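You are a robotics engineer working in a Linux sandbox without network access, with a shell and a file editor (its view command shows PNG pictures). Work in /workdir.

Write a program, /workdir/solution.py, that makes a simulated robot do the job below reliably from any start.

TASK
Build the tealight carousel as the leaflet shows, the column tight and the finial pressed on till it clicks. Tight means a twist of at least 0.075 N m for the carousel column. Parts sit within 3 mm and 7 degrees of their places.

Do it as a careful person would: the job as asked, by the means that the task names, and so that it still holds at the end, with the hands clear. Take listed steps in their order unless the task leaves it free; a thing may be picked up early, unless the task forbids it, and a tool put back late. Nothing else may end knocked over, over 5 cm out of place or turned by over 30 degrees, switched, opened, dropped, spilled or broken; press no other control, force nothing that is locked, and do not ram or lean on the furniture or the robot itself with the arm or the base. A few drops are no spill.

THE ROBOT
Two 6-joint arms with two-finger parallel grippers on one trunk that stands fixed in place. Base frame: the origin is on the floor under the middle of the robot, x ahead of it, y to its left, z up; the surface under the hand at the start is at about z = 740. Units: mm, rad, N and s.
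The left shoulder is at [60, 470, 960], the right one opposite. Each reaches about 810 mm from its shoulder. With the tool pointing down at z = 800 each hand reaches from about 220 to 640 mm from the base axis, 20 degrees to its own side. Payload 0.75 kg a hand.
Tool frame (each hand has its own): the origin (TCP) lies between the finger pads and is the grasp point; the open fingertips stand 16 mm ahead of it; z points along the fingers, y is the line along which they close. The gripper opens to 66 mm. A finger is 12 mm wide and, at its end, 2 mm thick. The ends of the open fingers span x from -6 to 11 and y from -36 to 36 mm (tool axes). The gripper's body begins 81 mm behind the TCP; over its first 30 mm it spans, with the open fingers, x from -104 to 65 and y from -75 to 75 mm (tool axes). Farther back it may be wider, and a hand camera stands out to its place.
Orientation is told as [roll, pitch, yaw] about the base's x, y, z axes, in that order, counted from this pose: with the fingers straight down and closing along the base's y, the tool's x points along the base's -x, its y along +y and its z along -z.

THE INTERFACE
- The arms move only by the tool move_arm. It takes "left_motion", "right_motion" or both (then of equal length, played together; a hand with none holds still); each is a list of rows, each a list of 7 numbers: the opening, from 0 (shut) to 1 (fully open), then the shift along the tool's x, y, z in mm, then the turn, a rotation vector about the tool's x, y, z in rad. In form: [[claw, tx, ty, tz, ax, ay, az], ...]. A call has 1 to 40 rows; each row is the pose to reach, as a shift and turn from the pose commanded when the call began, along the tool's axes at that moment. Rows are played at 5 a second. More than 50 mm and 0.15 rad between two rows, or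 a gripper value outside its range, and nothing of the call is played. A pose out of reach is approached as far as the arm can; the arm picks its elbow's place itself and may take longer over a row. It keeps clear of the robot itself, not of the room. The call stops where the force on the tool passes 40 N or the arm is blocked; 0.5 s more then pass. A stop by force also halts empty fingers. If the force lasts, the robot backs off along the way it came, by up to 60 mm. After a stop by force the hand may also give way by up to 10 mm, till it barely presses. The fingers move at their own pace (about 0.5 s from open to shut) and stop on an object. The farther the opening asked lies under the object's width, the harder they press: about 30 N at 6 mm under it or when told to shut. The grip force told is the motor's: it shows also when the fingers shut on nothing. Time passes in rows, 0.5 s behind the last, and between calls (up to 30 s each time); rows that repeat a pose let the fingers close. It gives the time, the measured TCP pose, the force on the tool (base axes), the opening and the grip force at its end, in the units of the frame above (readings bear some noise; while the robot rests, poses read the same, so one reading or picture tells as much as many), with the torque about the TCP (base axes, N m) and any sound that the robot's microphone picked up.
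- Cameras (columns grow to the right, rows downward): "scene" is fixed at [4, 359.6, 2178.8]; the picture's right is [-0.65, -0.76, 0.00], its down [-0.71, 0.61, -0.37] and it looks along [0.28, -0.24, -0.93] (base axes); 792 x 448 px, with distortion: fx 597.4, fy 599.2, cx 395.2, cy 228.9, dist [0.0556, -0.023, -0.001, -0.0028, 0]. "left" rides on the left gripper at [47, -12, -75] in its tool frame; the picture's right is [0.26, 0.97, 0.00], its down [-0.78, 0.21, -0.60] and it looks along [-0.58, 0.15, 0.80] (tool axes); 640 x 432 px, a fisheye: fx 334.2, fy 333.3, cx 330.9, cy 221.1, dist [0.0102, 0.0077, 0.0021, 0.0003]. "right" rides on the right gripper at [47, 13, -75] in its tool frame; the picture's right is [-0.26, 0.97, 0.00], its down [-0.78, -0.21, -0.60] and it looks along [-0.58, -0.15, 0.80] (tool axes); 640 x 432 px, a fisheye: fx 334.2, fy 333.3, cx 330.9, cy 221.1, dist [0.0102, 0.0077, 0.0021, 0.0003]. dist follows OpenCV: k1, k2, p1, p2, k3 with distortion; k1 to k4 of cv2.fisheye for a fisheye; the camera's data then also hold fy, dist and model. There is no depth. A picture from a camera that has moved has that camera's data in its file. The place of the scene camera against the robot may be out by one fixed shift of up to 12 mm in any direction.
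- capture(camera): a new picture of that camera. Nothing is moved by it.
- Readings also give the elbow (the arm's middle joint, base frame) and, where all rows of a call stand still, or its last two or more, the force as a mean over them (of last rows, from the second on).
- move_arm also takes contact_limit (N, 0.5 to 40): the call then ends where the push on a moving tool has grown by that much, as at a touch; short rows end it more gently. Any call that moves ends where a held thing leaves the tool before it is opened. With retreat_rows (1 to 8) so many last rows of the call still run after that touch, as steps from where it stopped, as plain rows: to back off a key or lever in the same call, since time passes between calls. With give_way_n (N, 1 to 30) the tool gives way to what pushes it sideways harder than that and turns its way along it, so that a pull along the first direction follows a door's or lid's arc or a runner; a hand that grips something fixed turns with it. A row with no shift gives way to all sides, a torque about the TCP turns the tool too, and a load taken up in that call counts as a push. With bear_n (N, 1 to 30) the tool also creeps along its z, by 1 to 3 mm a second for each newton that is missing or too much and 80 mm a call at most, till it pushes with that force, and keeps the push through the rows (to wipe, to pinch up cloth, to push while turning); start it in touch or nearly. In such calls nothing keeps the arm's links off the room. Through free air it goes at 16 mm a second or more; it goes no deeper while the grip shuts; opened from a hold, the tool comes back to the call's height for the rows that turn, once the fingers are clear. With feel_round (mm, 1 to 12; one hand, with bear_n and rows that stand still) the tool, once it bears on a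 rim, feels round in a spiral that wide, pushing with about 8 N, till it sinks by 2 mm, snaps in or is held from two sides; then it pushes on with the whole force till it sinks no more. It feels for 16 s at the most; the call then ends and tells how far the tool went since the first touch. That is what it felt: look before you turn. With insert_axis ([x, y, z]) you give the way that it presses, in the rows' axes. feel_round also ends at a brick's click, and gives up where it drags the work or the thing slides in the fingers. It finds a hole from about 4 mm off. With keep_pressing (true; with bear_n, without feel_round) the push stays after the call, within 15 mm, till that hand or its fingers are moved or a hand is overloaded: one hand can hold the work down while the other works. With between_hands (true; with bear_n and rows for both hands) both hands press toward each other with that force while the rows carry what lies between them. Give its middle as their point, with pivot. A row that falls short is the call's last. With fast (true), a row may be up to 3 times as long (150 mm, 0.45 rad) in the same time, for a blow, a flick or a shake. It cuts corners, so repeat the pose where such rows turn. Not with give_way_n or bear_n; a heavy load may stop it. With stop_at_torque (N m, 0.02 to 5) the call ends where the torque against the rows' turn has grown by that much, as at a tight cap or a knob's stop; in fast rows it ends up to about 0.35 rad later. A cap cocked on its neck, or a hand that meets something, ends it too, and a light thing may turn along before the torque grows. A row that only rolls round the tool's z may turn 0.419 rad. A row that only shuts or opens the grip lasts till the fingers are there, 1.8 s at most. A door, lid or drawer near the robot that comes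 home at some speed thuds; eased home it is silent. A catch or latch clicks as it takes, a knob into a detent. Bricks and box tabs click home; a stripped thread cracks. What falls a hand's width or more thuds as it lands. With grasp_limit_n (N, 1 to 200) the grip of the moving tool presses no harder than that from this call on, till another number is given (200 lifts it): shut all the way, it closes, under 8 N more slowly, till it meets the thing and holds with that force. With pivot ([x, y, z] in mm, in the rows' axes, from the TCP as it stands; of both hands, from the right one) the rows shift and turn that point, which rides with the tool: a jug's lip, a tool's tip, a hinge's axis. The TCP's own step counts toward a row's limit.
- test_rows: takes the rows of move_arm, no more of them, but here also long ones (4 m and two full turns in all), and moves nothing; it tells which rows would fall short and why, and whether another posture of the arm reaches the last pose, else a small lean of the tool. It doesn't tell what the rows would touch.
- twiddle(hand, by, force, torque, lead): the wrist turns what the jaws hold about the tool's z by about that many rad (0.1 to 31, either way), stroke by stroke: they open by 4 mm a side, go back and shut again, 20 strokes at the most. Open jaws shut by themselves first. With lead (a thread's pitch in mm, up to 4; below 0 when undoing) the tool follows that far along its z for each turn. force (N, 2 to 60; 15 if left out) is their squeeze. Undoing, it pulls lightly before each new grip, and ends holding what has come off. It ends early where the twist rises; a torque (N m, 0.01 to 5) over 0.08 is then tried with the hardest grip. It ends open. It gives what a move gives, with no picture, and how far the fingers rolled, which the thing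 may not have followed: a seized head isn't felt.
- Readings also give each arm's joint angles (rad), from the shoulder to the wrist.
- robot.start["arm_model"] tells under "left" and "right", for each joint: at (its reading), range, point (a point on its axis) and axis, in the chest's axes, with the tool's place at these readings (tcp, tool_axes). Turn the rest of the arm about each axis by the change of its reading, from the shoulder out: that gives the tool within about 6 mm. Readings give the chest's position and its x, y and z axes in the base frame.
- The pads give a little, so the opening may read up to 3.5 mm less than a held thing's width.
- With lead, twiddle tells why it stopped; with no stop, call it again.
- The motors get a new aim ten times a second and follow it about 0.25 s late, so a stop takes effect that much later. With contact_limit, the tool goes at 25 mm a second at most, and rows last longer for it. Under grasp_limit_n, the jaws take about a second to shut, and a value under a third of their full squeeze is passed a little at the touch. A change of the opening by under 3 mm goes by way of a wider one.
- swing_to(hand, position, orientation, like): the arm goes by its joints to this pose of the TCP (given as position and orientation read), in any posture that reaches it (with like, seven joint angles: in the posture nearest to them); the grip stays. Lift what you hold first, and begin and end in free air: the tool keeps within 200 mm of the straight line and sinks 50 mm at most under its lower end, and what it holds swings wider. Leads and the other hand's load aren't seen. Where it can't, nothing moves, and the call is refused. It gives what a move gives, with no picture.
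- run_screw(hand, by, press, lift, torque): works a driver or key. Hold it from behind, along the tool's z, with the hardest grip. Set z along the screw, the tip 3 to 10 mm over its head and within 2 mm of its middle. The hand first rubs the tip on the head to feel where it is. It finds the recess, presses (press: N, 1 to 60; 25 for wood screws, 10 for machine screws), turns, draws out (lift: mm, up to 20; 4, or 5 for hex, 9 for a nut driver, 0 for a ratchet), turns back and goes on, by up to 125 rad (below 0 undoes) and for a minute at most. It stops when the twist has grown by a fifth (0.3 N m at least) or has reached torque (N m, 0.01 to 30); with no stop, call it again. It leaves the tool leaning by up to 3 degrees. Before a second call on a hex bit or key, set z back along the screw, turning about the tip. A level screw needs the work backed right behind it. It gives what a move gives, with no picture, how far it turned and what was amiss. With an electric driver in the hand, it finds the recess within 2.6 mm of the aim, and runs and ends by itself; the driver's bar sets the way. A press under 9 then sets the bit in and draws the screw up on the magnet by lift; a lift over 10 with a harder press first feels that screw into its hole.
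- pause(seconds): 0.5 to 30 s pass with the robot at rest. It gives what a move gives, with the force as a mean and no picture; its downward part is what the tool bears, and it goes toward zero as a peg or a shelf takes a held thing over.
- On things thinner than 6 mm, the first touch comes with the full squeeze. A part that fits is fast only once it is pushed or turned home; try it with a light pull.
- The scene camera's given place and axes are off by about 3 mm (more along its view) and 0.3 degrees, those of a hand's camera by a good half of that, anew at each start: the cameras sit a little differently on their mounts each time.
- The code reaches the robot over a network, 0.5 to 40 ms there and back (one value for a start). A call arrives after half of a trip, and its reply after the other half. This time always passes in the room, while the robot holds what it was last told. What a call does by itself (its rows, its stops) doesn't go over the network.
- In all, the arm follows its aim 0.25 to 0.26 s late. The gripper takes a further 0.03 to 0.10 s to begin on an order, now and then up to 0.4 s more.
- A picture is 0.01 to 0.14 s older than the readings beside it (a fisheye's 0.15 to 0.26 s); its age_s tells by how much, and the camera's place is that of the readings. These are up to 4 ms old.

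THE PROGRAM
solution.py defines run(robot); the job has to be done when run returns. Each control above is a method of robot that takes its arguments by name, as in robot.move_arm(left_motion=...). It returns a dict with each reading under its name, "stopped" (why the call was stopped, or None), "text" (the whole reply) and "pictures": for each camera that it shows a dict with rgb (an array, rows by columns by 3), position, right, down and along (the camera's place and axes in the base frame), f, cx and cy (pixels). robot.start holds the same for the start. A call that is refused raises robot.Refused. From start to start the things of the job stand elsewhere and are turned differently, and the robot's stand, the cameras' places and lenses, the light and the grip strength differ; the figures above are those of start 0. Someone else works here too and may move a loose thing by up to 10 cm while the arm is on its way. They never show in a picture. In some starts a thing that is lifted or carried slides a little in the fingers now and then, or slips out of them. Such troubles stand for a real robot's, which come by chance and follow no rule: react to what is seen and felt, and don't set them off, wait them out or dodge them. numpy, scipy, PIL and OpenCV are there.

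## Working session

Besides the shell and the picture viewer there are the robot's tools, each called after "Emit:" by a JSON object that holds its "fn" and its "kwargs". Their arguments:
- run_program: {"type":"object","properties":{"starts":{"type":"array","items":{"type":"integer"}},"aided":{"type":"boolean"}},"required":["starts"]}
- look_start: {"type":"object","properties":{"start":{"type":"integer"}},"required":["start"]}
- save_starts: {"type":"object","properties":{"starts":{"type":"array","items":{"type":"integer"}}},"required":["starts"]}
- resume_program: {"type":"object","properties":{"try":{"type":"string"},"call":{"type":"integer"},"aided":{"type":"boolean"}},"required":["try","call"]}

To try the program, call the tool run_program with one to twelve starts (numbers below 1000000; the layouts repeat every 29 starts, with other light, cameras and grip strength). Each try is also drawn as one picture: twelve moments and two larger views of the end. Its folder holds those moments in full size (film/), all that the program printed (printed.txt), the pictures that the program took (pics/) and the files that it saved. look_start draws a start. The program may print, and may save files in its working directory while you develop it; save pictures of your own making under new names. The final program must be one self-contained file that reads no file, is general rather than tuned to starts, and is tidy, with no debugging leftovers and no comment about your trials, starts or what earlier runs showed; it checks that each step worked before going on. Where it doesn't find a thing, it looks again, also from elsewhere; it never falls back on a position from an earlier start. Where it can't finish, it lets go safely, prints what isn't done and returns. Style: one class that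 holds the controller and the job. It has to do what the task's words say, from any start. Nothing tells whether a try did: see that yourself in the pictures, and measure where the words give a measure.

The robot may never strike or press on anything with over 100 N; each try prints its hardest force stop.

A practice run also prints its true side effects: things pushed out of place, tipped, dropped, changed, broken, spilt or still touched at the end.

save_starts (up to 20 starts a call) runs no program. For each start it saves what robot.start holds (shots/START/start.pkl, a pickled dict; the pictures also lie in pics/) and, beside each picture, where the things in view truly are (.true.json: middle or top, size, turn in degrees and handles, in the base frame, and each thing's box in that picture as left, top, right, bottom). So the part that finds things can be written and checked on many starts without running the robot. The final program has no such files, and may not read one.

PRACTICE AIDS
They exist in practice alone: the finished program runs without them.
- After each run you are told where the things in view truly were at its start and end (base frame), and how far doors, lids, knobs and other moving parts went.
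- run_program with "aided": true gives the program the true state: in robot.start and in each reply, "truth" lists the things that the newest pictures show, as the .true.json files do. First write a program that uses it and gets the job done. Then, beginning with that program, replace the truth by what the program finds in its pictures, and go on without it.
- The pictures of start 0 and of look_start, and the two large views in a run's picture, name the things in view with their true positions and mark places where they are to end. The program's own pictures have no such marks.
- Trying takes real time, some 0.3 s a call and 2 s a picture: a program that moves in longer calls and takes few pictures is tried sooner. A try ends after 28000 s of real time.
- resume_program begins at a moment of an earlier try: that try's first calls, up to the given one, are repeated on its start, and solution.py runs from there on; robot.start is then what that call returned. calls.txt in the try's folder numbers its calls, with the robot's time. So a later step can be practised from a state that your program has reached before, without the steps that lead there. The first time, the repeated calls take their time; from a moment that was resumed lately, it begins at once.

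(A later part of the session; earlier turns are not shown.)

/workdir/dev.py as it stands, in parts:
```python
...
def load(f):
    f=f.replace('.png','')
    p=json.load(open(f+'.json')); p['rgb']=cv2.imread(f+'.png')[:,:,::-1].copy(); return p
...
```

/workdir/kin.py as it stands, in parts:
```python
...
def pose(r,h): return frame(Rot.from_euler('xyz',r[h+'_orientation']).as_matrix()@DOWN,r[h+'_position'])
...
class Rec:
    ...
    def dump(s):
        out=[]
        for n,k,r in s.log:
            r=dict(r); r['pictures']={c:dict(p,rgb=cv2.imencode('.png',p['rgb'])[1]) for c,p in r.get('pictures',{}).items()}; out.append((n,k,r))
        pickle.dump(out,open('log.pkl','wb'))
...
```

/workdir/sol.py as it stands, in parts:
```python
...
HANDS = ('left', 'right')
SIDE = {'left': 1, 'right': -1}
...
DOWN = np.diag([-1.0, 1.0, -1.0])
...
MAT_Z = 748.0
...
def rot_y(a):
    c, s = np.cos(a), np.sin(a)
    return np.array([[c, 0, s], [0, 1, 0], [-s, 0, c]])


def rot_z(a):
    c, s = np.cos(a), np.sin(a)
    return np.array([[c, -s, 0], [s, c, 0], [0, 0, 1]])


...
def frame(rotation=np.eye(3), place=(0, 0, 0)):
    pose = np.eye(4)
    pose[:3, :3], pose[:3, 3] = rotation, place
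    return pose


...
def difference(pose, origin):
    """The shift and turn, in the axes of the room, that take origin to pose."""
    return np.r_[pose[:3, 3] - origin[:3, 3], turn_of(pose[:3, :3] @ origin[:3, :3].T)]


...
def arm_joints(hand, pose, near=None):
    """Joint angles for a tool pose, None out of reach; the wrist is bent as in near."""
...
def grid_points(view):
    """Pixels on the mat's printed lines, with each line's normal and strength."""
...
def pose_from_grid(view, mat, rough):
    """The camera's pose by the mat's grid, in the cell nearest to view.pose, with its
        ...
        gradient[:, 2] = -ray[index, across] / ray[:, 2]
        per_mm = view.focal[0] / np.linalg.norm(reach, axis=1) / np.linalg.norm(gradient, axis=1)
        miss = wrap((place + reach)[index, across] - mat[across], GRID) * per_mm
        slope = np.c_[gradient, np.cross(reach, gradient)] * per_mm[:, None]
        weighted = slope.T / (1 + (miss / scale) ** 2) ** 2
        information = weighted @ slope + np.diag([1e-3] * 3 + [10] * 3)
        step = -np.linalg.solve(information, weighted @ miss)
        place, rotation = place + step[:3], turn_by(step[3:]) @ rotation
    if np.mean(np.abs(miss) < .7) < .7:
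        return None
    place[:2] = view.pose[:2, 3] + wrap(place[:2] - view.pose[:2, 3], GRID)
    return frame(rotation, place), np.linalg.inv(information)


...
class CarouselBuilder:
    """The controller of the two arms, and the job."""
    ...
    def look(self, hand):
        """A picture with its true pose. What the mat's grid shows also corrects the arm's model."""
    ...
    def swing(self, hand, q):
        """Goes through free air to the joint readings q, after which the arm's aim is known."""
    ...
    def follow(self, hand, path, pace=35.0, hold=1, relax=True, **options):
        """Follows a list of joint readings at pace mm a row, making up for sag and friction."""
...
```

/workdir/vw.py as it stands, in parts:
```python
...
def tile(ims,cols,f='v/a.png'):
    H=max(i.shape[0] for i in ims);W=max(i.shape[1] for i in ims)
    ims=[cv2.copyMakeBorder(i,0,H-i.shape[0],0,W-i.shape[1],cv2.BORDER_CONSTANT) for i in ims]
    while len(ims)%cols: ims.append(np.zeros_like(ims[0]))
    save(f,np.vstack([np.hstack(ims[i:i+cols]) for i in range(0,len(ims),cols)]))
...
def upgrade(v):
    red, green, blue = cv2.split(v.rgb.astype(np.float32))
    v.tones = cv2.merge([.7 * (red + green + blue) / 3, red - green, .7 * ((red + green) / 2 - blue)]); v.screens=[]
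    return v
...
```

```bash
cd /workdir && cat >> kin.py <<'E'
def dump_views(V,f,**extra):
    out=[]
    for v in V:
        d={k:x for k,x in vars(v).items() if k not in('tones','screens','labels','rgb')}; d['png']=cv2.imencode('.png',v.rgb)[1]; out.append(d)
    pickle.dump(dict(views=out,**extra),open(f,'wb'))
E
cat > solution.py <<'E'
import sys; sys.path.insert(0,'/workdir')
from sol import *
from kin import Rec,dump_views
SURVEY=[(400,360,1020,0),(340,90,1020,0),(460,180,960,-.6),(520,270,960,-1.6),(520,450,1020,-1.6),(340,360,1020,-1.6)]
def run(robot):
    robot=Rec(robot); b=CarouselBuilder(robot); V=[]
    for h in HANDS:
        b.look(h); b.swing(h,arm_joints(h,frame(DOWN@rot_y(.3),[400,360*SIDE[h],1020])))
    for h in HANDS:
        for i,(x,y,z,yaw) in enumerate(SURVEY):
            q=arm_joints(h,frame(rot_z(yaw*SIDE[h])@DOWN@rot_y(.3),[x,y*SIDE[h],z]))
            if i: b.follow(h,[q])
            V.append(b.look(h))
        b.follow(h,[arm_joints(h,frame(DOWN,[300,400*SIDE[h],1000]))])
    truth={}
    for n,k,r in robot.log:
        for t in r.get('truth',[]): truth[(t['name'],tuple(t['centre']))]=t
    dump_views(V,'survey.pkl',mat=b.mat,truth=list(truth.values()))
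    print(b.mat.round(),[int(getattr(v,'surprise',-1)) for v in V])
E
```

```text
(no output)
```

Emit:
{"fn": "run_program", "kwargs": {"starts": [0,1,2,3,4,5,6,7,8,9,10,11], "aided": true}}

```text
start 0: the program ran to its end; ended at 39 s after 28 calls; force stops 0; side effects: none; picture: runs/008_start0/film.png
truly, at the start (base frame, mm): beeswax tealight middle [293.0, 33.0, 756.0], turned 152.0 degrees; beeswax tealight middle [282.0, 170.0, 756.0], turned 135.0 degrees; beeswax tealight middle [322.0, -122.0, 756.0], turned -161.0 degrees; beeswax tealight middle [315.0, -302.0, 756.0], turned -165.0 degrees; carousel base middle [509.0, -19.0, 764.0], turned 175.0 degrees; green deck middle [293.0, 264.0, 761.0], turned -4.0 degrees; wooden tulip middle [527.0, -213.0, 767.0], turned -109.0 degrees; wooden tulip middle [299.0, -246.0, 767.0], turned 76.0 degrees; wooden tulip middle [312.0, -192.0, 767.0], turned -148.0 degrees; vane hub middle [564.0, -160.0, 758.0], turned -90.0 degrees; card vane middle [370.0, 420.0, 747.0], turned 138.0 degrees; card vane middle [405.0, 255.0, 769.0], turned 0.0 degrees; card vane middle [542.0, 413.0, 754.0], turned -13.0 degrees; card vane middle [456.0, -175.0, 762.0], turned -95.0 degrees; card vane middle [645.0, -360.0, 758.0], turned -86.0 degrees; card vane middle [517.0, -369.0, 752.0], turned -67.0 degrees
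truly, at the end (base frame, mm): beeswax tealight middle [293.0, 33.0, 756.0], turned 152.0 degrees; beeswax tealight middle [282.0, 170.0, 756.0], turned 135.0 degrees; beeswax tealight middle [322.0, -122.0, 756.0], turned -161.0 degrees; beeswax tealight middle [315.0, -302.0, 756.0], turned -165.0 degrees; carousel base middle [509.0, -19.0, 764.0], turned 175.0 degrees; green deck middle [293.0, 264.0, 761.0], turned -4.0 degrees; wooden tulip middle [527.0, -213.0, 767.0], turned -109.0 degrees; wooden tulip middle [299.0, -246.0, 767.0], turned 76.0 degrees; wooden tulip middle [312.0, -192.0, 767.0], turned -148.0 degrees; vane hub middle [564.0, -160.0, 758.0], turned -90.0 degrees; card vane middle [370.0, 420.0, 747.0], turned 138.0 degrees; card vane middle [405.0, 255.0, 769.0], turned 0.0 degrees; card vane middle [542.0, 413.0, 754.0], turned -13.0 degrees; card vane middle [456.0, -175.0, 762.0], turned -95.0 degrees; card vane middle [645.0, -360.0, 758.0], turned -86.0 degrees; card vane middle [517.0, -369.0, 752.0], turned -67.0 degrees
[449.  13.] [-1, -1, 2, 9, 4, 0, -1, -1, 1, 1, 1, 1]

start 1: the program ran to its end; ended at 40 s after 28 calls; force stops 0; side effects: none; picture: runs/008_start1/film.png
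truly, at the start (base frame, mm): beeswax tealight middle [390.0, -113.0, 756.0], turned 65.0 degrees; beeswax tealight middle [303.0, 347.0, 756.0], turned -65.0 degrees; beeswax tealight middle [534.0, -168.0, 756.0], turned -168.0 degrees; beeswax tealight middle [290.0, -100.0, 756.0], turned -22.0 degrees; carousel base middle [522.0, -5.0, 764.0], turned -178.0 degrees; green deck middle [312.0, 69.0, 761.0], turned 172.0 degrees; wooden tulip middle [340.0, -98.0, 767.0], turned -37.0 degrees; wooden tulip middle [347.0, -196.0, 767.0], turned 49.0 degrees; wooden tulip middle [620.0, -224.0, 767.0], turned -30.0 degrees; vane hub middle [300.0, -296.0, 758.0], turned 126.0 degrees; card vane middle [400.0, 360.0, 763.0], turned -143.0 degrees; card vane middle [419.0, 148.0, 762.0], turned -116.0 degrees; card vane middle [574.0, 242.0, 762.0], turned 15.0 degrees; card vane middle [417.0, -401.0, 751.0], turned -151.0 degrees; card vane middle [439.0, -210.0, 762.0], turned -2.0 degrees; card vane middle [582.0, -430.0, 747.0], turned -12.0 degrees
truly, at the end (base frame, mm): beeswax tealight middle [390.0, -113.0, 756.0], turned 65.0 degrees; beeswax tealight middle [303.0, 347.0, 756.0], turned -65.0 degrees; beeswax tealight middle [534.0, -168.0, 756.0], turned -168.0 degrees; beeswax tealight middle [290.0, -100.0, 756.0], turned -22.0 degrees; carousel base middle [522.0, -5.0, 764.0], turned -178.0 degrees; green deck middle [312.0, 69.0, 761.0], turned 172.0 degrees; wooden tulip middle [340.0, -98.0, 767.0], turned -37.0 degrees; wooden tulip middle [347.0, -196.0, 767.0], turned 49.0 degrees; wooden tulip middle [620.0, -224.0, 767.0], turned -30.0 degrees; vane hub middle [300.0, -296.0, 758.0], turned 126.0 degrees; card vane middle [400.0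, 360.0, 763.0], turned -143.0 degrees; card vane middle [419.0, 148.0, 762.0], turned -116.0 degrees; card vane middle [574.0, 242.0, 762.0], turned 15.0 degrees; card vane middle [417.0, -401.0, 751.0], turned -151.0 degrees; card vane middle [439.0, -210.0, 762.0], turned -2.0 degrees; card vane middle [582.0, -430.0, 747.0], turned -12.0 degrees
[451.  -7.] [7, 1, 16, 10, 8, 11, -1, -1, 2, 3, 1, 9]

start 2: the program ran to its end; ended at 39 s after 28 calls; force stops 0; side effects: none; picture: runs/008_start2/film.png
truly, at the start (base frame, mm): beeswax tealight middle [393.0, 52.0, 756.0], turned -164.0 degrees; beeswax tealight middle [325.0, 254.0, 755.0], turned 124.0 degrees; beeswax tealight middle [344.0, 177.0, 756.0], turned -85.0 degrees; beeswax tealight middle [560.0, -256.0, 756.0], turned 123.0 degrees; carousel base middle [535.0, -2.0, 764.0], turned -90.0 degrees; green deck middle [632.0, 403.0, 759.0], turned 40.0 degrees; wooden tulip middle [474.0, -366.0, 767.0], turned -51.0 degrees; wooden tulip middle [567.0, -306.0, 767.0], turned 28.0 degrees; wooden tulip middle [375.0, -379.0, 767.0], turned -139.0 degrees; vane hub middle [554.0, -147.0, 758.0], turned -177.0 degrees; card vane middle [455.0, 313.0, 769.0], turned 0.0 degrees; card vane middle [466.0, 183.0, 762.0], turned 71.0 degrees; card vane middle [512.0, 377.0, 755.0], turned 168.0 degrees; card vane middle [369.0, -189.0, 760.0], turned -53.0 degrees; card vane middle [578.0, -412.0, 751.0], turned 48.0 degrees; card vane middle [376.0, -53.0, 762.0], turned 104.0 degrees
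truly, at the end (base frame, mm): beeswax tealight middle [393.0, 52.0, 756.0], turned -164.0 degrees; beeswax tealight middle [325.0, 254.0, 755.0], turned 124.0 degrees; beeswax tealight middle [344.0, 177.0, 756.0], turned -85.0 degrees; beeswax tealight middle [560.0, -256.0, 756.0], turned 123.0 degrees; carousel base middle [535.0, -2.0, 764.0], turned -90.0 degrees; green deck middle [632.0, 403.0, 759.0], turned 40.0 degrees; wooden tulip middle [474.0, -366.0, 767.0], turned -51.0 degrees; wooden tulip middle [567.0, -306.0, 767.0], turned 28.0 degrees; wooden tulip middle [375.0, -379.0, 767.0], turned -139.0 degrees; vane hub middle [554.0, -147.0, 758.0], turned -177.0 degrees; card vane middle [455.0, 313.0, 769.0], turned 0.0 degrees; card vane middle [466.0, 183.0, 762.0], turned 71.0 degrees; card vane middle [512.0, 377.0, 755.0], turned 168.0 degrees; card vane middle [369.0, -189.0, 760.0], turned -53.0 degrees; card vane middle [578.0, -412.0, 751.0], turned 48.0 degrees; card vane middle [376.0, -53.0, 762.0], turned 104.0 degrees
[502.  -5.] [2, -1, 4, 1, 2, 1, 1, 0, 1, 5, 3, 12]

start 3: the program ran to its end; ended at 38 s after 28 calls; force stops 0; side effects: none; picture: runs/008_start3/film.png
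truly, at the start (base frame, mm): beeswax tealight middle [354.0, -161.0, 756.0], turned -85.0 degrees; beeswax tealight middle [301.0, -86.0, 756.0], turned 84.0 degrees; beeswax tealight middle [299.0, -296.0, 756.0], turned -149.0 degrees; beeswax tealight middle [292.0, -158.0, 756.0], turned -123.0 degrees; carousel base middle [489.0, -117.0, 764.0], turned 8.0 degrees; green deck middle [646.0, 179.0, 759.0], turned 53.0 degrees; wooden tulip middle [513.0, -245.0, 767.0], turned -87.0 degrees; wooden tulip middle [541.0, -311.0, 767.0], turned 55.0 degrees; wooden tulip middle [367.0, -478.0, 767.0], turned 168.0 degrees; vane hub middle [616.0, -405.0, 758.0], turned 169.0 degrees; card vane middle [306.0, 126.0, 752.0], turned -23.0 degrees; card vane middle [412.0, 113.0, 765.0], turned 107.0 degrees; card vane middle [354.0, 305.0, 751.0], turned 34.0 degrees; card vane middle [427.0, -339.0, 760.0], turned 95.0 degrees; card vane middle [512.0, -517.0, 747.0], turned 172.0 degrees; card vane middle [338.0, -406.0, 755.0], turned -105.0 degrees
truly, at the end (base frame, mm): beeswax tealight middle [354.0, -161.0, 756.0], turned -85.0 degrees; beeswax tealight middle [301.0, -86.0, 756.0], turned 84.0 degrees; beeswax tealight middle [299.0, -296.0, 756.0], turned -149.0 degrees; beeswax tealight middle [292.0, -158.0, 756.0], turned -123.0 degrees; carousel base middle [489.0, -117.0, 764.0], turned 8.0 degrees; green deck middle [646.0, 179.0, 759.0], turned 53.0 degrees; wooden tulip middle [513.0, -245.0, 767.0], turned -87.0 degrees; wooden tulip middle [541.0, -311.0, 767.0], turned 55.0 degrees; wooden tulip middle [367.0, -478.0, 767.0], turned 168.0 degrees; vane hub middle [616.0, -405.0, 758.0], turned 169.0 degrees; card vane middle [306.0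, 126.0, 752.0], turned -23.0 degrees; card vane middle [412.0, 113.0, 765.0], turned 107.0 degrees; card vane middle [354.0, 305.0, 751.0], turned 34.0 degrees; card vane middle [427.0, -339.0, 760.0], turned 95.0 degrees; card vane middle [512.0, -517.0, 747.0], turned 172.0 degrees; card vane middle [338.0, -406.0, 755.0], turned -105.0 degrees
[458. -90.] [3, 0, 1, 4, 8, 3, 1, 2, 3, 2, 9, 4]

start 4: the program ran to its end; ended at 40 s after 28 calls; force stops 0; side effects: none; picture: runs/008_start4/film.png
truly, at the start (base frame, mm): beeswax tealight middle [343.0, 144.0, 756.0], turned 105.0 degrees; beeswax tealight middle [405.0, -14.0, 756.0], turned 103.0 degrees; beeswax tealight middle [358.0, -288.0, 756.0], turned 81.0 degrees; beeswax tealight middle [341.0, 219.0, 756.0], turned -142.0 degrees; carousel base middle [573.0, -14.0, 764.0], turned 173.0 degrees; green deck middle [707.0, 309.0, 758.0], turned -12.0 degrees; wooden tulip middle [406.0, -393.0, 759.0], turned 168.0 degrees; wooden tulip middle [713.0, -371.0, 759.0], turned -117.0 degrees; wooden tulip middle [362.0, -366.0, 767.0], turned 102.0 degrees; vane hub middle [661.0, -256.0, 758.0], turned -3.0 degrees; card vane middle [463.0, 423.0, 750.0], turned 6.0 degrees; card vane middle [477.0, 278.0, 760.0], turned 102.0 degrees; card vane middle [575.0, 435.0, 750.0], turned 22.0 degrees; card vane middle [619.0, -445.0, 747.0], turned -122.0 degrees; card vane middle [489.0, -202.0, 761.0], turned 152.0 degrees; card vane middle [529.0, -345.0, 755.0], turned -110.0 degrees
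truly, at the end (base frame, mm): beeswax tealight middle [343.0, 144.0, 756.0], turned 105.0 degrees; beeswax tealight middle [405.0, -14.0, 756.0], turned 103.0 degrees; beeswax tealight middle [358.0, -288.0, 756.0], turned 81.0 degrees; beeswax tealight middle [341.0, 219.0, 756.0], turned -142.0 degrees; carousel base middle [573.0, -14.0, 764.0], turned 173.0 degrees; green deck middle [707.0, 309.0, 758.0], turned -12.0 degrees; wooden tulip middle [406.0, -393.0, 759.0], turned 168.0 degrees; wooden tulip middle [713.0, -371.0, 759.0], turned -117.0 degrees; wooden tulip middle [362.0, -366.0, 767.0], turned 102.0 degrees; vane hub middle [661.0, -256.0, 758.0], turned -3.0 degrees; card vane middle [463.0, 423.0, 750.0], turned 6.0 degrees; card vane middle [477.0, 278.0, 760.0], turned 102.0 degrees; card vane middle [575.0, 435.0, 750.0], turned 22.0 degrees; card vane middle [619.0, -445.0, 747.0], turned -122.0 degrees; card vane middle [489.0, -202.0, 761.0], turned 152.0 degrees; card vane middle [529.0, -345.0, 755.0], turned -110.0 degrees
[490.   7.] [-1, -1, 2, 3, 13, 1, -1, -1, 1, 2, 2, 0]

start 5: the program ran to its end; ended at 39 s after 28 calls; force stops 0; side effects: none; picture: runs/008_start5/film.png
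truly, at the start (base frame, mm): beeswax tealight middle [317.0, 48.0, 753.0], turned -4.0 degrees; beeswax tealight middle [323.0, 203.0, 755.0], turned -71.0 degrees; beeswax tealight middle [374.0, -85.0, 756.0], turned -70.0 degrees; beeswax tealight middle [569.0, -291.0, 756.0], turned 59.0 degrees; carousel base middle [515.0, -25.0, 764.0], turned -84.0 degrees; green deck middle [569.0, 392.0, 753.0], turned 142.0 degrees; wooden tulip middle [601.0, -444.0, 759.0], turned -85.0 degrees; wooden tulip middle [549.0, -204.0, 767.0], turned -118.0 degrees; wooden tulip middle [676.0, -377.0, 767.0], turned -35.0 degrees; vane hub middle [531.0, -496.0, 750.0], turned -9.0 degrees; card vane middle [508.0, 233.0, 762.0], turned 1.0 degrees; card vane middle [393.0, 347.0, 758.0], turned 11.0 degrees; card vane middle [455.0, 145.0, 769.0], turned 0.0 degrees; card vane middle [460.0, -204.0, 762.0], turned 24.0 degrees; card vane middle [455.0, -305.0, 769.0], turned 0.0 degrees; card vane middle [427.0, -416.0, 755.0], turned 57.0 degrees
truly, at the end (base frame, mm): beeswax tealight middle [317.0, 48.0, 753.0], turned -4.0 degrees; beeswax tealight middle [323.0, 203.0, 755.0], turned -71.0 degrees; beeswax tealight middle [374.0, -85.0, 756.0], turned -70.0 degrees; beeswax tealight middle [569.0, -291.0, 756.0], turned 59.0 degrees; carousel base middle [515.0, -25.0, 764.0], turned -84.0 degrees; green deck middle [569.0, 392.0, 753.0], turned 142.0 degrees; wooden tulip middle [601.0, -444.0, 759.0], turned -85.0 degrees; wooden tulip middle [549.0, -204.0, 767.0], turned -118.0 degrees; wooden tulip middle [676.0, -377.0, 767.0], turned -35.0 degrees; vane hub middle [531.0, -496.0, 750.0], turned -9.0 degrees; card vane middle [508.0, 233.0, 762.0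], turned 1.0 degrees; card vane middle [393.0, 347.0, 758.0], turned 11.0 degrees; card vane middle [455.0, 145.0, 769.0], turned 0.0 degrees; card vane middle [460.0, -204.0, 762.0], turned 24.0 degrees; card vane middle [455.0, -305.0, 769.0], turned 0.0 degrees; card vane middle [427.0, -416.0, 755.0], turned 57.0 degrees
[502. -42.] [-1, -1, 2, 2, 3, -1, -1, -1, 3, 2, -1, 2]

start 6: the program ran to its end; ended at 39 s after 28 calls; force stops 0; side effects: none; picture: runs/008_start6/film.png
truly, at the start (base frame, mm): beeswax tealight middle [273.0, 58.0, 755.0], turned 66.0 degrees; beeswax tealight middle [283.0, 178.0, 756.0], turned 50.0 degrees; beeswax tealight middle [303.0, -216.0, 756.0], turned -178.0 degrees; beeswax tealight middle [322.0, -369.0, 756.0], turned -86.0 degrees; carousel base middle [484.0, -50.0, 764.0], turned -90.0 degrees; green deck middle [507.0, 259.0, 761.0], turned 14.0 degrees; wooden tulip middle [418.0, -279.0, 767.0], turned -83.0 degrees; wooden tulip middle [654.0, -416.0, 759.0], turned -119.0 degrees; wooden tulip middle [483.0, -185.0, 767.0], turned 28.0 degrees; vane hub middle [564.0, -210.0, 758.0], turned -90.0 degrees; card vane middle [615.0, 377.0, 747.0], turned 32.0 degrees; card vane middle [317.0, 321.0, 752.0], turned 102.0 degrees; card vane middle [405.0, 145.0, 769.0], turned 0.0 degrees; card vane middle [355.0, -438.0, 752.0], turned 2.0 degrees; card vane middle [508.0, -346.0, 762.0], turned -108.0 degrees; card vane middle [511.0, -489.0, 747.0], turned -49.0 degrees
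truly, at the end (base frame, mm): beeswax tealight middle [273.0, 58.0, 755.0], turned 66.0 degrees; beeswax tealight middle [283.0, 178.0, 756.0], turned 50.0 degrees; beeswax tealight middle [303.0, -216.0, 756.0], turned -178.0 degrees; beeswax tealight middle [322.0, -369.0, 756.0], turned -86.0 degrees; carousel base middle [484.0, -50.0, 764.0], turned -90.0 degrees; green deck middle [507.0, 259.0, 761.0], turned 14.0 degrees; wooden tulip middle [418.0, -279.0, 767.0], turned -83.0 degrees; wooden tulip middle [654.0, -416.0, 759.0], turned -119.0 degrees; wooden tulip middle [483.0, -185.0, 767.0], turned 28.0 degrees; vane hub middle [564.0, -210.0, 758.0], turned -90.0 degrees; card vane middle [615.0, 377.0, 747.0], turned 32.0 degrees; card vane middle [317.0, 321.0, 752.0], turned 102.0 degrees; card vane middle [405.0, 145.0, 769.0], turned 0.0 degrees; card vane middle [355.0, -438.0, 752.0], turned 2.0 degrees; card vane middle [508.0, -346.0, 762.0], turned -108.0 degrees; card vane middle [511.0, -489.0, 747.0], turned -49.0 degrees
[458. -50.] [-1, -1, 6, 6, 1, 7, 8, 11, 5, 2, 3, 3]

start 7: the program ran to its end; ended at 39 s after 28 calls; force stops 0; side effects: none; picture: runs/008_start7/film.png
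truly, at the start (base frame, mm): beeswax tealight middle [293.0, 153.0, 756.0], turned -7.0 degrees; beeswax tealight middle [330.0, 254.0, 756.0], turned 162.0 degrees; beeswax tealight middle [316.0, 67.0, 756.0], turned -49.0 degrees; beeswax tealight middle [312.0, -45.0, 756.0], turned 37.0 degrees; carousel base middle [484.0, 0.0, 764.0], turned -90.0 degrees; green deck middle [639.0, 349.0, 759.0], turned -8.0 degrees; wooden tulip middle [615.0, 24.0, 767.0], turned -1.0 degrees; wooden tulip middle [499.0, -299.0, 767.0], turned -21.0 degrees; wooden tulip middle [282.0, -281.0, 767.0], turned 30.0 degrees; vane hub middle [512.0, -175.0, 758.0], turned 77.0 degrees; card vane middle [405.0, 315.0, 769.0], turned 0.0 degrees; card vane middle [516.0, 412.0, 754.0], turned -6.0 degrees; card vane middle [403.0, 192.0, 770.0], turned -102.0 degrees; card vane middle [639.0, -355.0, 751.0], turned -47.0 degrees; card vane middle [481.0, -429.0, 747.0], turned -160.0 degrees; card vane middle [357.0, -317.0, 769.0], turned -145.0 degrees
truly, at the end (base frame, mm): beeswax tealight middle [293.0, 153.0, 756.0], turned -7.0 degrees; beeswax tealight middle [330.0, 254.0, 756.0], turned 162.0 degrees; beeswax tealight middle [316.0, 67.0, 756.0], turned -49.0 degrees; beeswax tealight middle [312.0, -45.0, 756.0], turned 37.0 degrees; carousel base middle [484.0, 0.0, 764.0], turned -90.0 degrees; green deck middle [639.0, 349.0, 759.0], turned -8.0 degrees; wooden tulip middle [615.0, 24.0, 767.0], turned -1.0 degrees; wooden tulip middle [499.0, -299.0, 767.0], turned -21.0 degrees; wooden tulip middle [282.0, -281.0, 767.0], turned 30.0 degrees; vane hub middle [512.0, -175.0, 758.0], turned 77.0 degrees; card vane middle [405.0, 315.0, 769.0], turned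 0.0 degrees; card vane middle [516.0, 412.0, 754.0], turned -6.0 degrees; card vane middle [403.0, 192.0, 770.0], turned -102.0 degrees; card vane middle [639.0, -355.0, 751.0], turned -47.0 degrees; card vane middle [481.0, -429.0, 747.0], turned -160.0 degrees; card vane middle [357.0, -317.0, 769.0], turned -145.0 degrees
[457.   4.] [-1, -1, 2, 1, 6, 7, 1, -1, 3, 1, 1, 1]

start 8: the program ran to its end; ended at 39 s after 28 calls; force stops 0; side effects: none; picture: runs/008_start8/film.png
truly, at the start (base frame, mm): beeswax tealight middle [512.0, 134.0, 756.0], turned 103.0 degrees; beeswax tealight middle [482.0, 198.0, 756.0], turned -173.0 degrees; beeswax tealight middle [478.0, -131.0, 756.0], turned -11.0 degrees; beeswax tealight middle [303.0, -243.0, 756.0], turned 38.0 degrees; carousel base middle [484.0, 0.0, 764.0], turned -90.0 degrees; green deck middle [523.0, 274.0, 761.0], turned 87.0 degrees; wooden tulip middle [320.0, -84.0, 767.0], turned 157.0 degrees; wooden tulip middle [615.0, -354.0, 767.0], turned 27.0 degrees; wooden tulip middle [508.0, -430.0, 759.0], turned 128.0 degrees; vane hub middle [516.0, -325.0, 758.0], turned -26.0 degrees; card vane middle [489.0, 420.0, 751.0], turned 123.0 degrees; card vane middle [387.0, 408.0, 751.0], turned 43.0 degrees; card vane middle [293.0, 222.0, 762.0], turned 85.0 degrees; card vane middle [297.0, -153.0, 752.0], turned -47.0 degrees; card vane middle [324.0, 113.0, 762.0], turned 88.0 degrees; card vane middle [380.0, -398.0, 753.0], turned -19.0 degrees
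truly, at the end (base frame, mm): beeswax tealight middle [512.0, 134.0, 756.0], turned 103.0 degrees; beeswax tealight middle [482.0, 198.0, 756.0], turned -173.0 degrees; beeswax tealight middle [478.0, -131.0, 756.0], turned -11.0 degrees; beeswax tealight middle [303.0, -243.0, 756.0], turned 38.0 degrees; carousel base middle [484.0, 0.0, 764.0], turned -90.0 degrees; green deck middle [523.0, 274.0, 761.0], turned 87.0 degrees; wooden tulip middle [320.0, -84.0, 767.0], turned 157.0 degrees; wooden tulip middle [615.0, -354.0, 767.0], turned 27.0 degrees; wooden tulip middle [508.0, -430.0, 759.0], turned 128.0 degrees; vane hub middle [516.0, -325.0, 758.0], turned -26.0 degrees; card vane middle [489.0, 420.0, 751.0], turned 123.0 degrees; card vane middle [387.0, 408.0, 751.0], turned 43.0 degrees; card vane middle [293.0, 222.0, 762.0], turned 85.0 degrees; card vane middle [297.0, -153.0, 752.0], turned -47.0 degrees; card vane middle [324.0, 113.0, 762.0], turned 88.0 degrees; card vane middle [380.0, -398.0, 753.0], turned -19.0 degrees
[446.  -1.] [1, -1, 6, 7, 9, 2, 2, 3, 3, 5, 4, 7]

start 9: the program ran to its end; ended at 40 s after 28 calls; force stops 0; side effects: none; picture: runs/008_start9/film.png
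truly, at the start (base frame, mm): beeswax tealight middle [450.0, -136.0, 756.0], turned -152.0 degrees; beeswax tealight middle [495.0, 142.0, 756.0], turned -144.0 degrees; beeswax tealight middle [318.0, -314.0, 756.0], turned 145.0 degrees; beeswax tealight middle [304.0, -227.0, 756.0], turned -52.0 degrees; carousel base middle [484.0, 0.0, 764.0], turned -90.0 degrees; green deck middle [554.0, 245.0, 761.0], turned -90.0 degrees; wooden tulip middle [292.0, -151.0, 767.0], turned 145.0 degrees; wooden tulip middle [506.0, -279.0, 767.0], turned 118.0 degrees; wooden tulip middle [359.0, -143.0, 767.0], turned 73.0 degrees; vane hub middle [527.0, -219.0, 758.0], turned -172.0 degrees; card vane middle [378.0, 397.0, 751.0], turned 59.0 degrees; card vane middle [578.0, 339.0, 762.0], turned -135.0 degrees; card vane middle [444.0, 210.0, 762.0], turned 164.0 degrees; card vane middle [438.0, -228.0, 762.0], turned 94.0 degrees; card vane middle [302.0, -59.0, 762.0], turned 79.0 degrees; card vane middle [492.0, -415.0, 751.0], turned -73.0 degrees
truly, at the end (base frame, mm): beeswax tealight middle [450.0, -136.0, 756.0], turned -152.0 degrees; beeswax tealight middle [495.0, 142.0, 756.0], turned -144.0 degrees; beeswax tealight middle [318.0, -314.0, 756.0], turned 145.0 degrees; beeswax tealight middle [304.0, -227.0, 756.0], turned -52.0 degrees; carousel base middle [484.0, 0.0, 764.0], turned -90.0 degrees; green deck middle [554.0, 245.0, 761.0], turned -90.0 degrees; wooden tulip middle [292.0, -151.0, 767.0], turned 145.0 degrees; wooden tulip middle [506.0, -279.0, 767.0], turned 118.0 degrees; wooden tulip middle [359.0, -143.0, 767.0], turned 73.0 degrees; vane hub middle [527.0, -219.0, 758.0], turned -172.0 degrees; card vane middle [378.0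, 397.0, 751.0], turned 59.0 degrees; card vane middle [578.0, 339.0, 762.0], turned -135.0 degrees; card vane middle [444.0, 210.0, 762.0], turned 164.0 degrees; card vane middle [438.0, -228.0, 762.0], turned 94.0 degrees; card vane middle [302.0, -59.0, 762.0], turned 79.0 degrees; card vane middle [492.0, -415.0, 751.0], turned -73.0 degrees
[454.  10.] [2, -1, 4, 4, -1, 1, -1, -1, 1, 3, -1, 10]

start 10: the program ran to its end; ended at 40 s after 28 calls; force stops 0; side effects: none; picture: runs/008_start10/film.png
truly, at the start (base frame, mm): beeswax tealight middle [301.0, 229.0, 756.0], turned 164.0 degrees; beeswax tealight middle [426.0, 83.0, 756.0], turned -145.0 degrees; beeswax tealight middle [274.0, -229.0, 755.0], turned -81.0 degrees; beeswax tealight middle [306.0, -391.0, 756.0], turned -65.0 degrees; carousel base middle [484.0, -50.0, 764.0], turned -90.0 degrees; green deck middle [554.0, 195.0, 761.0], turned -90.0 degrees; wooden tulip middle [474.0, -480.0, 759.0], turned -144.0 degrees; wooden tulip middle [393.0, -413.0, 767.0], turned -44.0 degrees; wooden tulip middle [533.0, -327.0, 767.0], turned 145.0 degrees; vane hub middle [480.0, -415.0, 758.0], turned -143.0 degrees; card vane middle [456.0, 238.0, 762.0], turned -41.0 degrees; card vane middle [354.0, 363.0, 751.0], turned 126.0 degrees; card vane middle [405.0, 145.0, 769.0], turned 0.0 degrees; card vane middle [325.0, 38.0, 762.0], turned -56.0 degrees; card vane middle [454.0, -226.0, 762.0], turned 33.0 degrees; card vane middle [614.0, -451.0, 749.0], turned 177.0 degrees
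truly, at the end (base frame, mm): beeswax tealight middle [301.0, 229.0, 756.0], turned 164.0 degrees; beeswax tealight middle [426.0, 83.0, 756.0], turned -145.0 degrees; beeswax tealight middle [274.0, -229.0, 755.0], turned -81.0 degrees; beeswax tealight middle [306.0, -391.0, 756.0], turned -65.0 degrees; carousel base middle [484.0, -50.0, 764.0], turned -90.0 degrees; green deck middle [554.0, 195.0, 761.0], turned -90.0 degrees; wooden tulip middle [474.0, -480.0, 759.0], turned -144.0 degrees; wooden tulip middle [393.0, -413.0, 767.0], turned -44.0 degrees; wooden tulip middle [533.0, -327.0, 767.0], turned 145.0 degrees; vane hub middle [480.0, -415.0, 758.0], turned -143.0 degrees; card vane middle [456.0, 238.0, 762.0], turned -41.0 degrees; card vane middle [354.0, 363.0, 751.0], turned 126.0 degrees; card vane middle [405.0, 145.0, 769.0], turned 0.0 degrees; card vane middle [325.0, 38.0, 762.0], turned -56.0 degrees; card vane middle [454.0, -226.0, 762.0], turned 33.0 degrees; card vane middle [614.0, -451.0, 749.0], turned 177.0 degrees
[449. -55.] [-1, -1, 8, 13, 10, 4, -1, -1, 1, 1, 1, 5]

start 11: the program ran to its end; ended at 39 s after 28 calls; force stops 0; side effects: none; picture: runs/008_start11/film.png
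truly, at the start (base frame, mm): beeswax tealight middle [577.0, 203.0, 756.0], turned 136.0 degrees; beeswax tealight middle [330.0, 39.0, 756.0], turned 26.0 degrees; beeswax tealight middle [403.0, 57.0, 756.0], turned 25.0 degrees; beeswax tealight middle [426.0, -62.0, 756.0], turned -114.0 degrees; carousel base middle [570.0, -71.0, 764.0], turned -176.0 degrees; green deck middle [685.0, 236.0, 760.0], turned -174.0 degrees; wooden tulip middle [587.0, -410.0, 767.0], turned -114.0 degrees; wooden tulip middle [515.0, -468.0, 759.0], turned -108.0 degrees; wooden tulip middle [689.0, -338.0, 759.0], turned -55.0 degrees; vane hub middle [518.0, 91.0, 758.0], turned 74.0 degrees; card vane middle [436.0, 281.0, 761.0], turned 165.0 degrees; card vane middle [478.0, 186.0, 755.0], turned -11.0 degrees; card vane middle [550.0, 347.0, 751.0], turned -167.0 degrees; card vane middle [571.0, -301.0, 755.0], turned -125.0 degrees; card vane middle [340.0, -178.0, 753.0], turned 143.0 degrees; card vane middle [656.0, -441.0, 752.0], turned -101.0 degrees
truly, at the end (base frame, mm): beeswax tealight middle [577.0, 203.0, 756.0], turned 136.0 degrees; beeswax tealight middle [330.0, 39.0, 756.0], turned 26.0 degrees; beeswax tealight middle [403.0, 57.0, 756.0], turned 25.0 degrees; beeswax tealight middle [426.0, -62.0, 756.0], turned -114.0 degrees; carousel base middle [570.0, -71.0, 764.0], turned -176.0 degrees; green deck middle [685.0, 236.0, 760.0], turned -174.0 degrees; wooden tulip middle [587.0, -410.0, 767.0], turned -114.0 degrees; wooden tulip middle [515.0, -468.0, 759.0], turned -108.0 degrees; wooden tulip middle [689.0, -338.0, 759.0], turned -55.0 degrees; vane hub middle [518.0, 91.0, 758.0], turned 74.0 degrees; card vane middle [436.0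, 281.0, 761.0], turned 165.0 degrees; card vane middle [478.0, 186.0, 755.0], turned -11.0 degrees; card vane middle [550.0, 347.0, 751.0], turned -167.0 degrees; card vane middle [571.0, -301.0, 755.0], turned -125.0 degrees; card vane middle [340.0, -178.0, 753.0], turned 143.0 degrees; card vane middle [656.0, -441.0, 752.0], turned -101.0 degrees
[506. -44.] [4, 2, 2, 7, 3, 2, 4, -1, 2, 7, 8, 9]
```

```bash
cd /workdir && cat >> vw.py <<'E'
def load_views(f):
    d=pickle.load(open(f,'rb')); V=[]
    for x in d['views']:
        v=Record(**x); v.rgb=cv2.imdecode(v.png,1); V.append(upgrade(v))
    d['views']=V; return d
E
cat > t1.py <<'E'
from vw import *
ims=[]
for n in (5,9,10):
    d=load_views(f'runs/008_start{n}/survey.pkl')
    for i in (0,1,2,4):
        v=d['views'][i]; ims.append(cv2.resize(v.rgb,None,fx=.75,fy=.75,interpolation=cv2.INTER_AREA))
    print([len(grid_points(v)[0]) for v in d['views']])
tile(ims,4)
E
python3 t1.py
```

```text
[2714, 3292, 5229, 5020, 2254, 1674, 3068, 3383, 5788, 5517, 2479, 2645]
[3678, 4009, 5851, 4912, 2074, 3354, 2290, 3218, 5057, 4098, 1578, 2082]
[3278, 4931, 5542, 4902, 2878, 2417, 3982, 3928, 6223, 5404, 2619, 3041]
```

View /workdir/v/a.png

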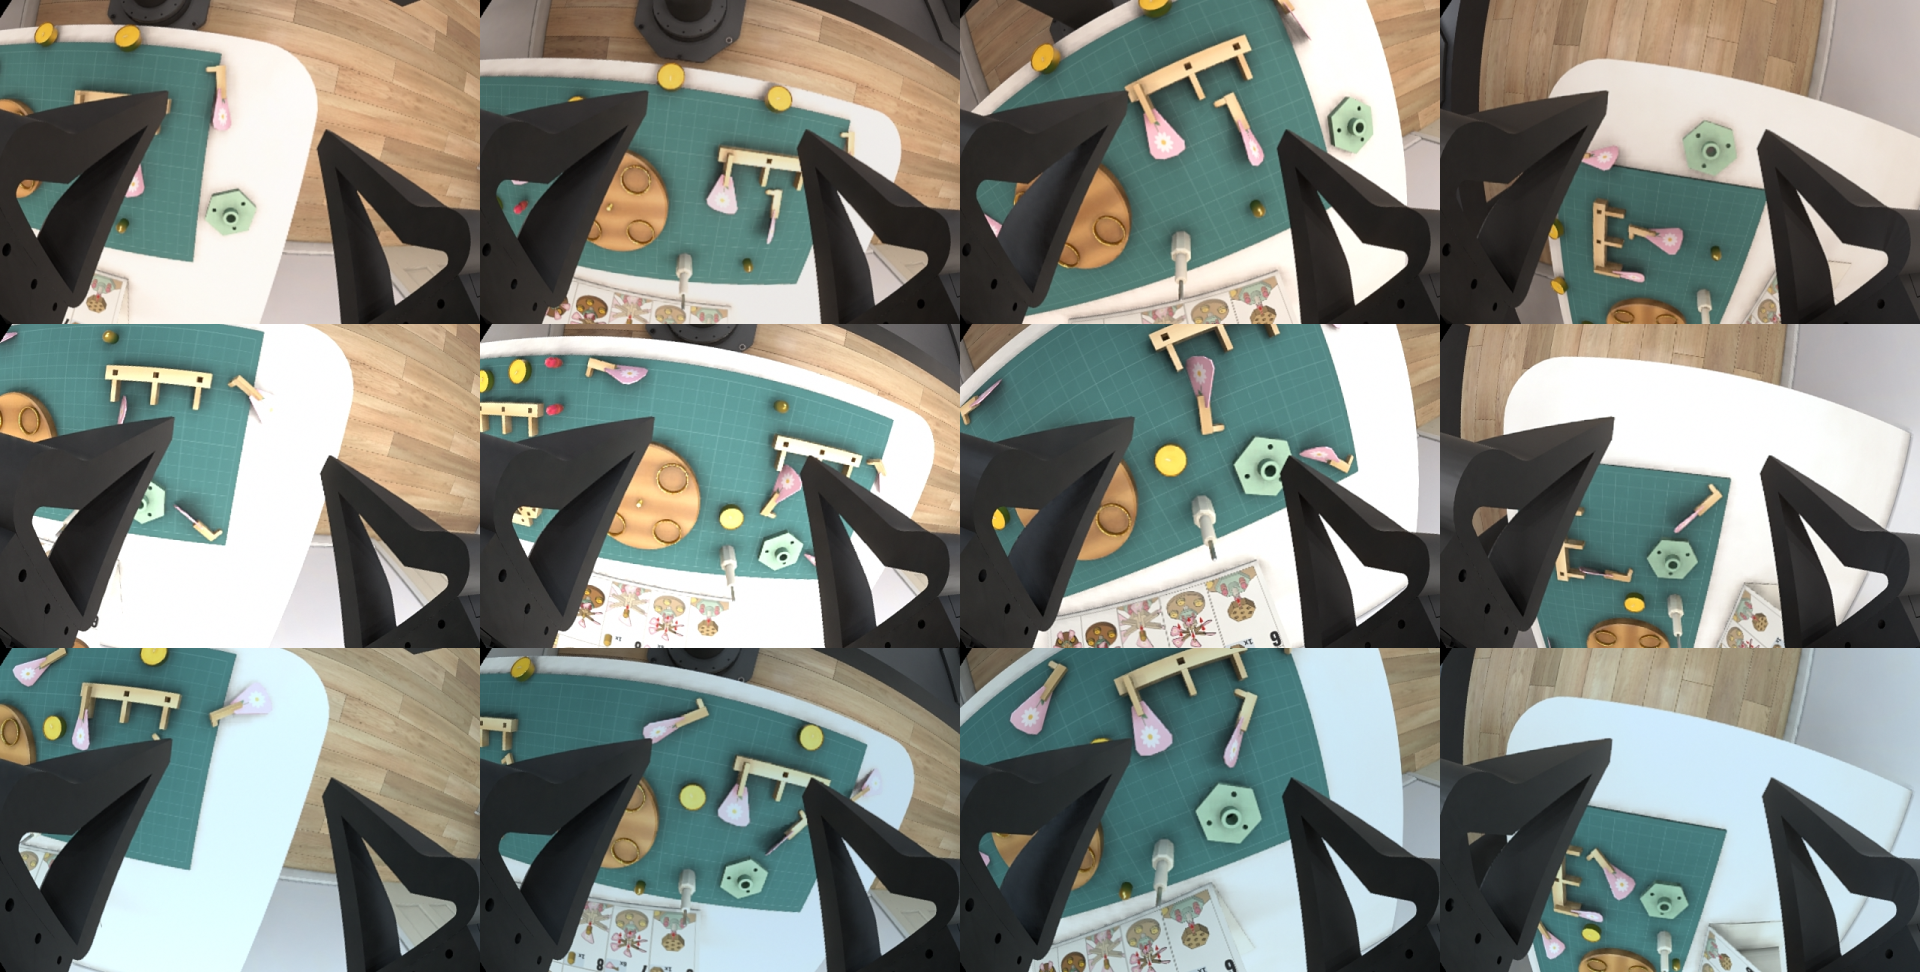

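```bash
cd /workdir && cat > t1.py <<'E'
from vw import *
import sol,inspect
src=inspect.getsource(sol.pose_from_grid).replace("    if np.mean(np.abs(miss) < .7) < .7:\n        return None\n","    view.frac=np.mean(np.abs(miss) < .7); view.hb=heights[best]-(view.pose[2,3]-MAT_Z); view.n=len(miss)\n")
exec(src)
for n in range(12):
    d=load_views(f'runs/008_start{n}/survey.pkl'); out=[]
    for v in d['views']:
        if not v.on_grid:
            r=pose_from_grid(v,d['mat'],True)
            out.append('%.2f/%d/%.0f/%.1f'%(v.frac,v.n,v.hb,np.degrees(np.linalg.norm(difference(r[0],v.pose)[3:]))) if r else 'none')
    print(n,out)
E
python3 t1.py
```

```text
0 ['0.43/3676/-8/6.5', '0.61/4301/-14/4.0', '0.57/2905/1/3.6', '0.34/3479/-16/6.4']
1 ['0.62/2708/4/1.2', '0.62/3170/-10/0.8']
2 ['0.64/2772/-16/3.8']
3 []
4 ['0.47/3131/-1/6.0', '0.56/3444/-10/4.3', '0.59/2073/-2/0.7', '0.52/2761/-16/4.2']
5 ['0.52/2551/8/8.6', '0.62/3007/-8/5.4', '0.39/1420/-15/5.5', '0.60/2848/-10/6.4', '0.56/3093/-14/6.8', '0.33/2278/20/5.2']
6 ['0.45/2696/-1/6.2', '0.37/4378/-10/6.3']
7 ['0.44/3130/1/5.0', '0.38/3796/-10/7.7', '0.43/3501/-19/5.3']
8 ['0.52/2753/-16/5.9']
9 ['0.51/3668/-10/7.4', '0.51/1862/1/7.0', '0.52/2078/-6/8.5', '0.59/2847/8/3.8', '0.53/1433/-7/4.1']
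10 ['0.59/2757/3/5.7', '0.35/4223/-8/6.8', '0.68/3705/10/3.6', '0.52/3604/-11/6.0']
11 ['0.45/2716/-20/8.1']
```

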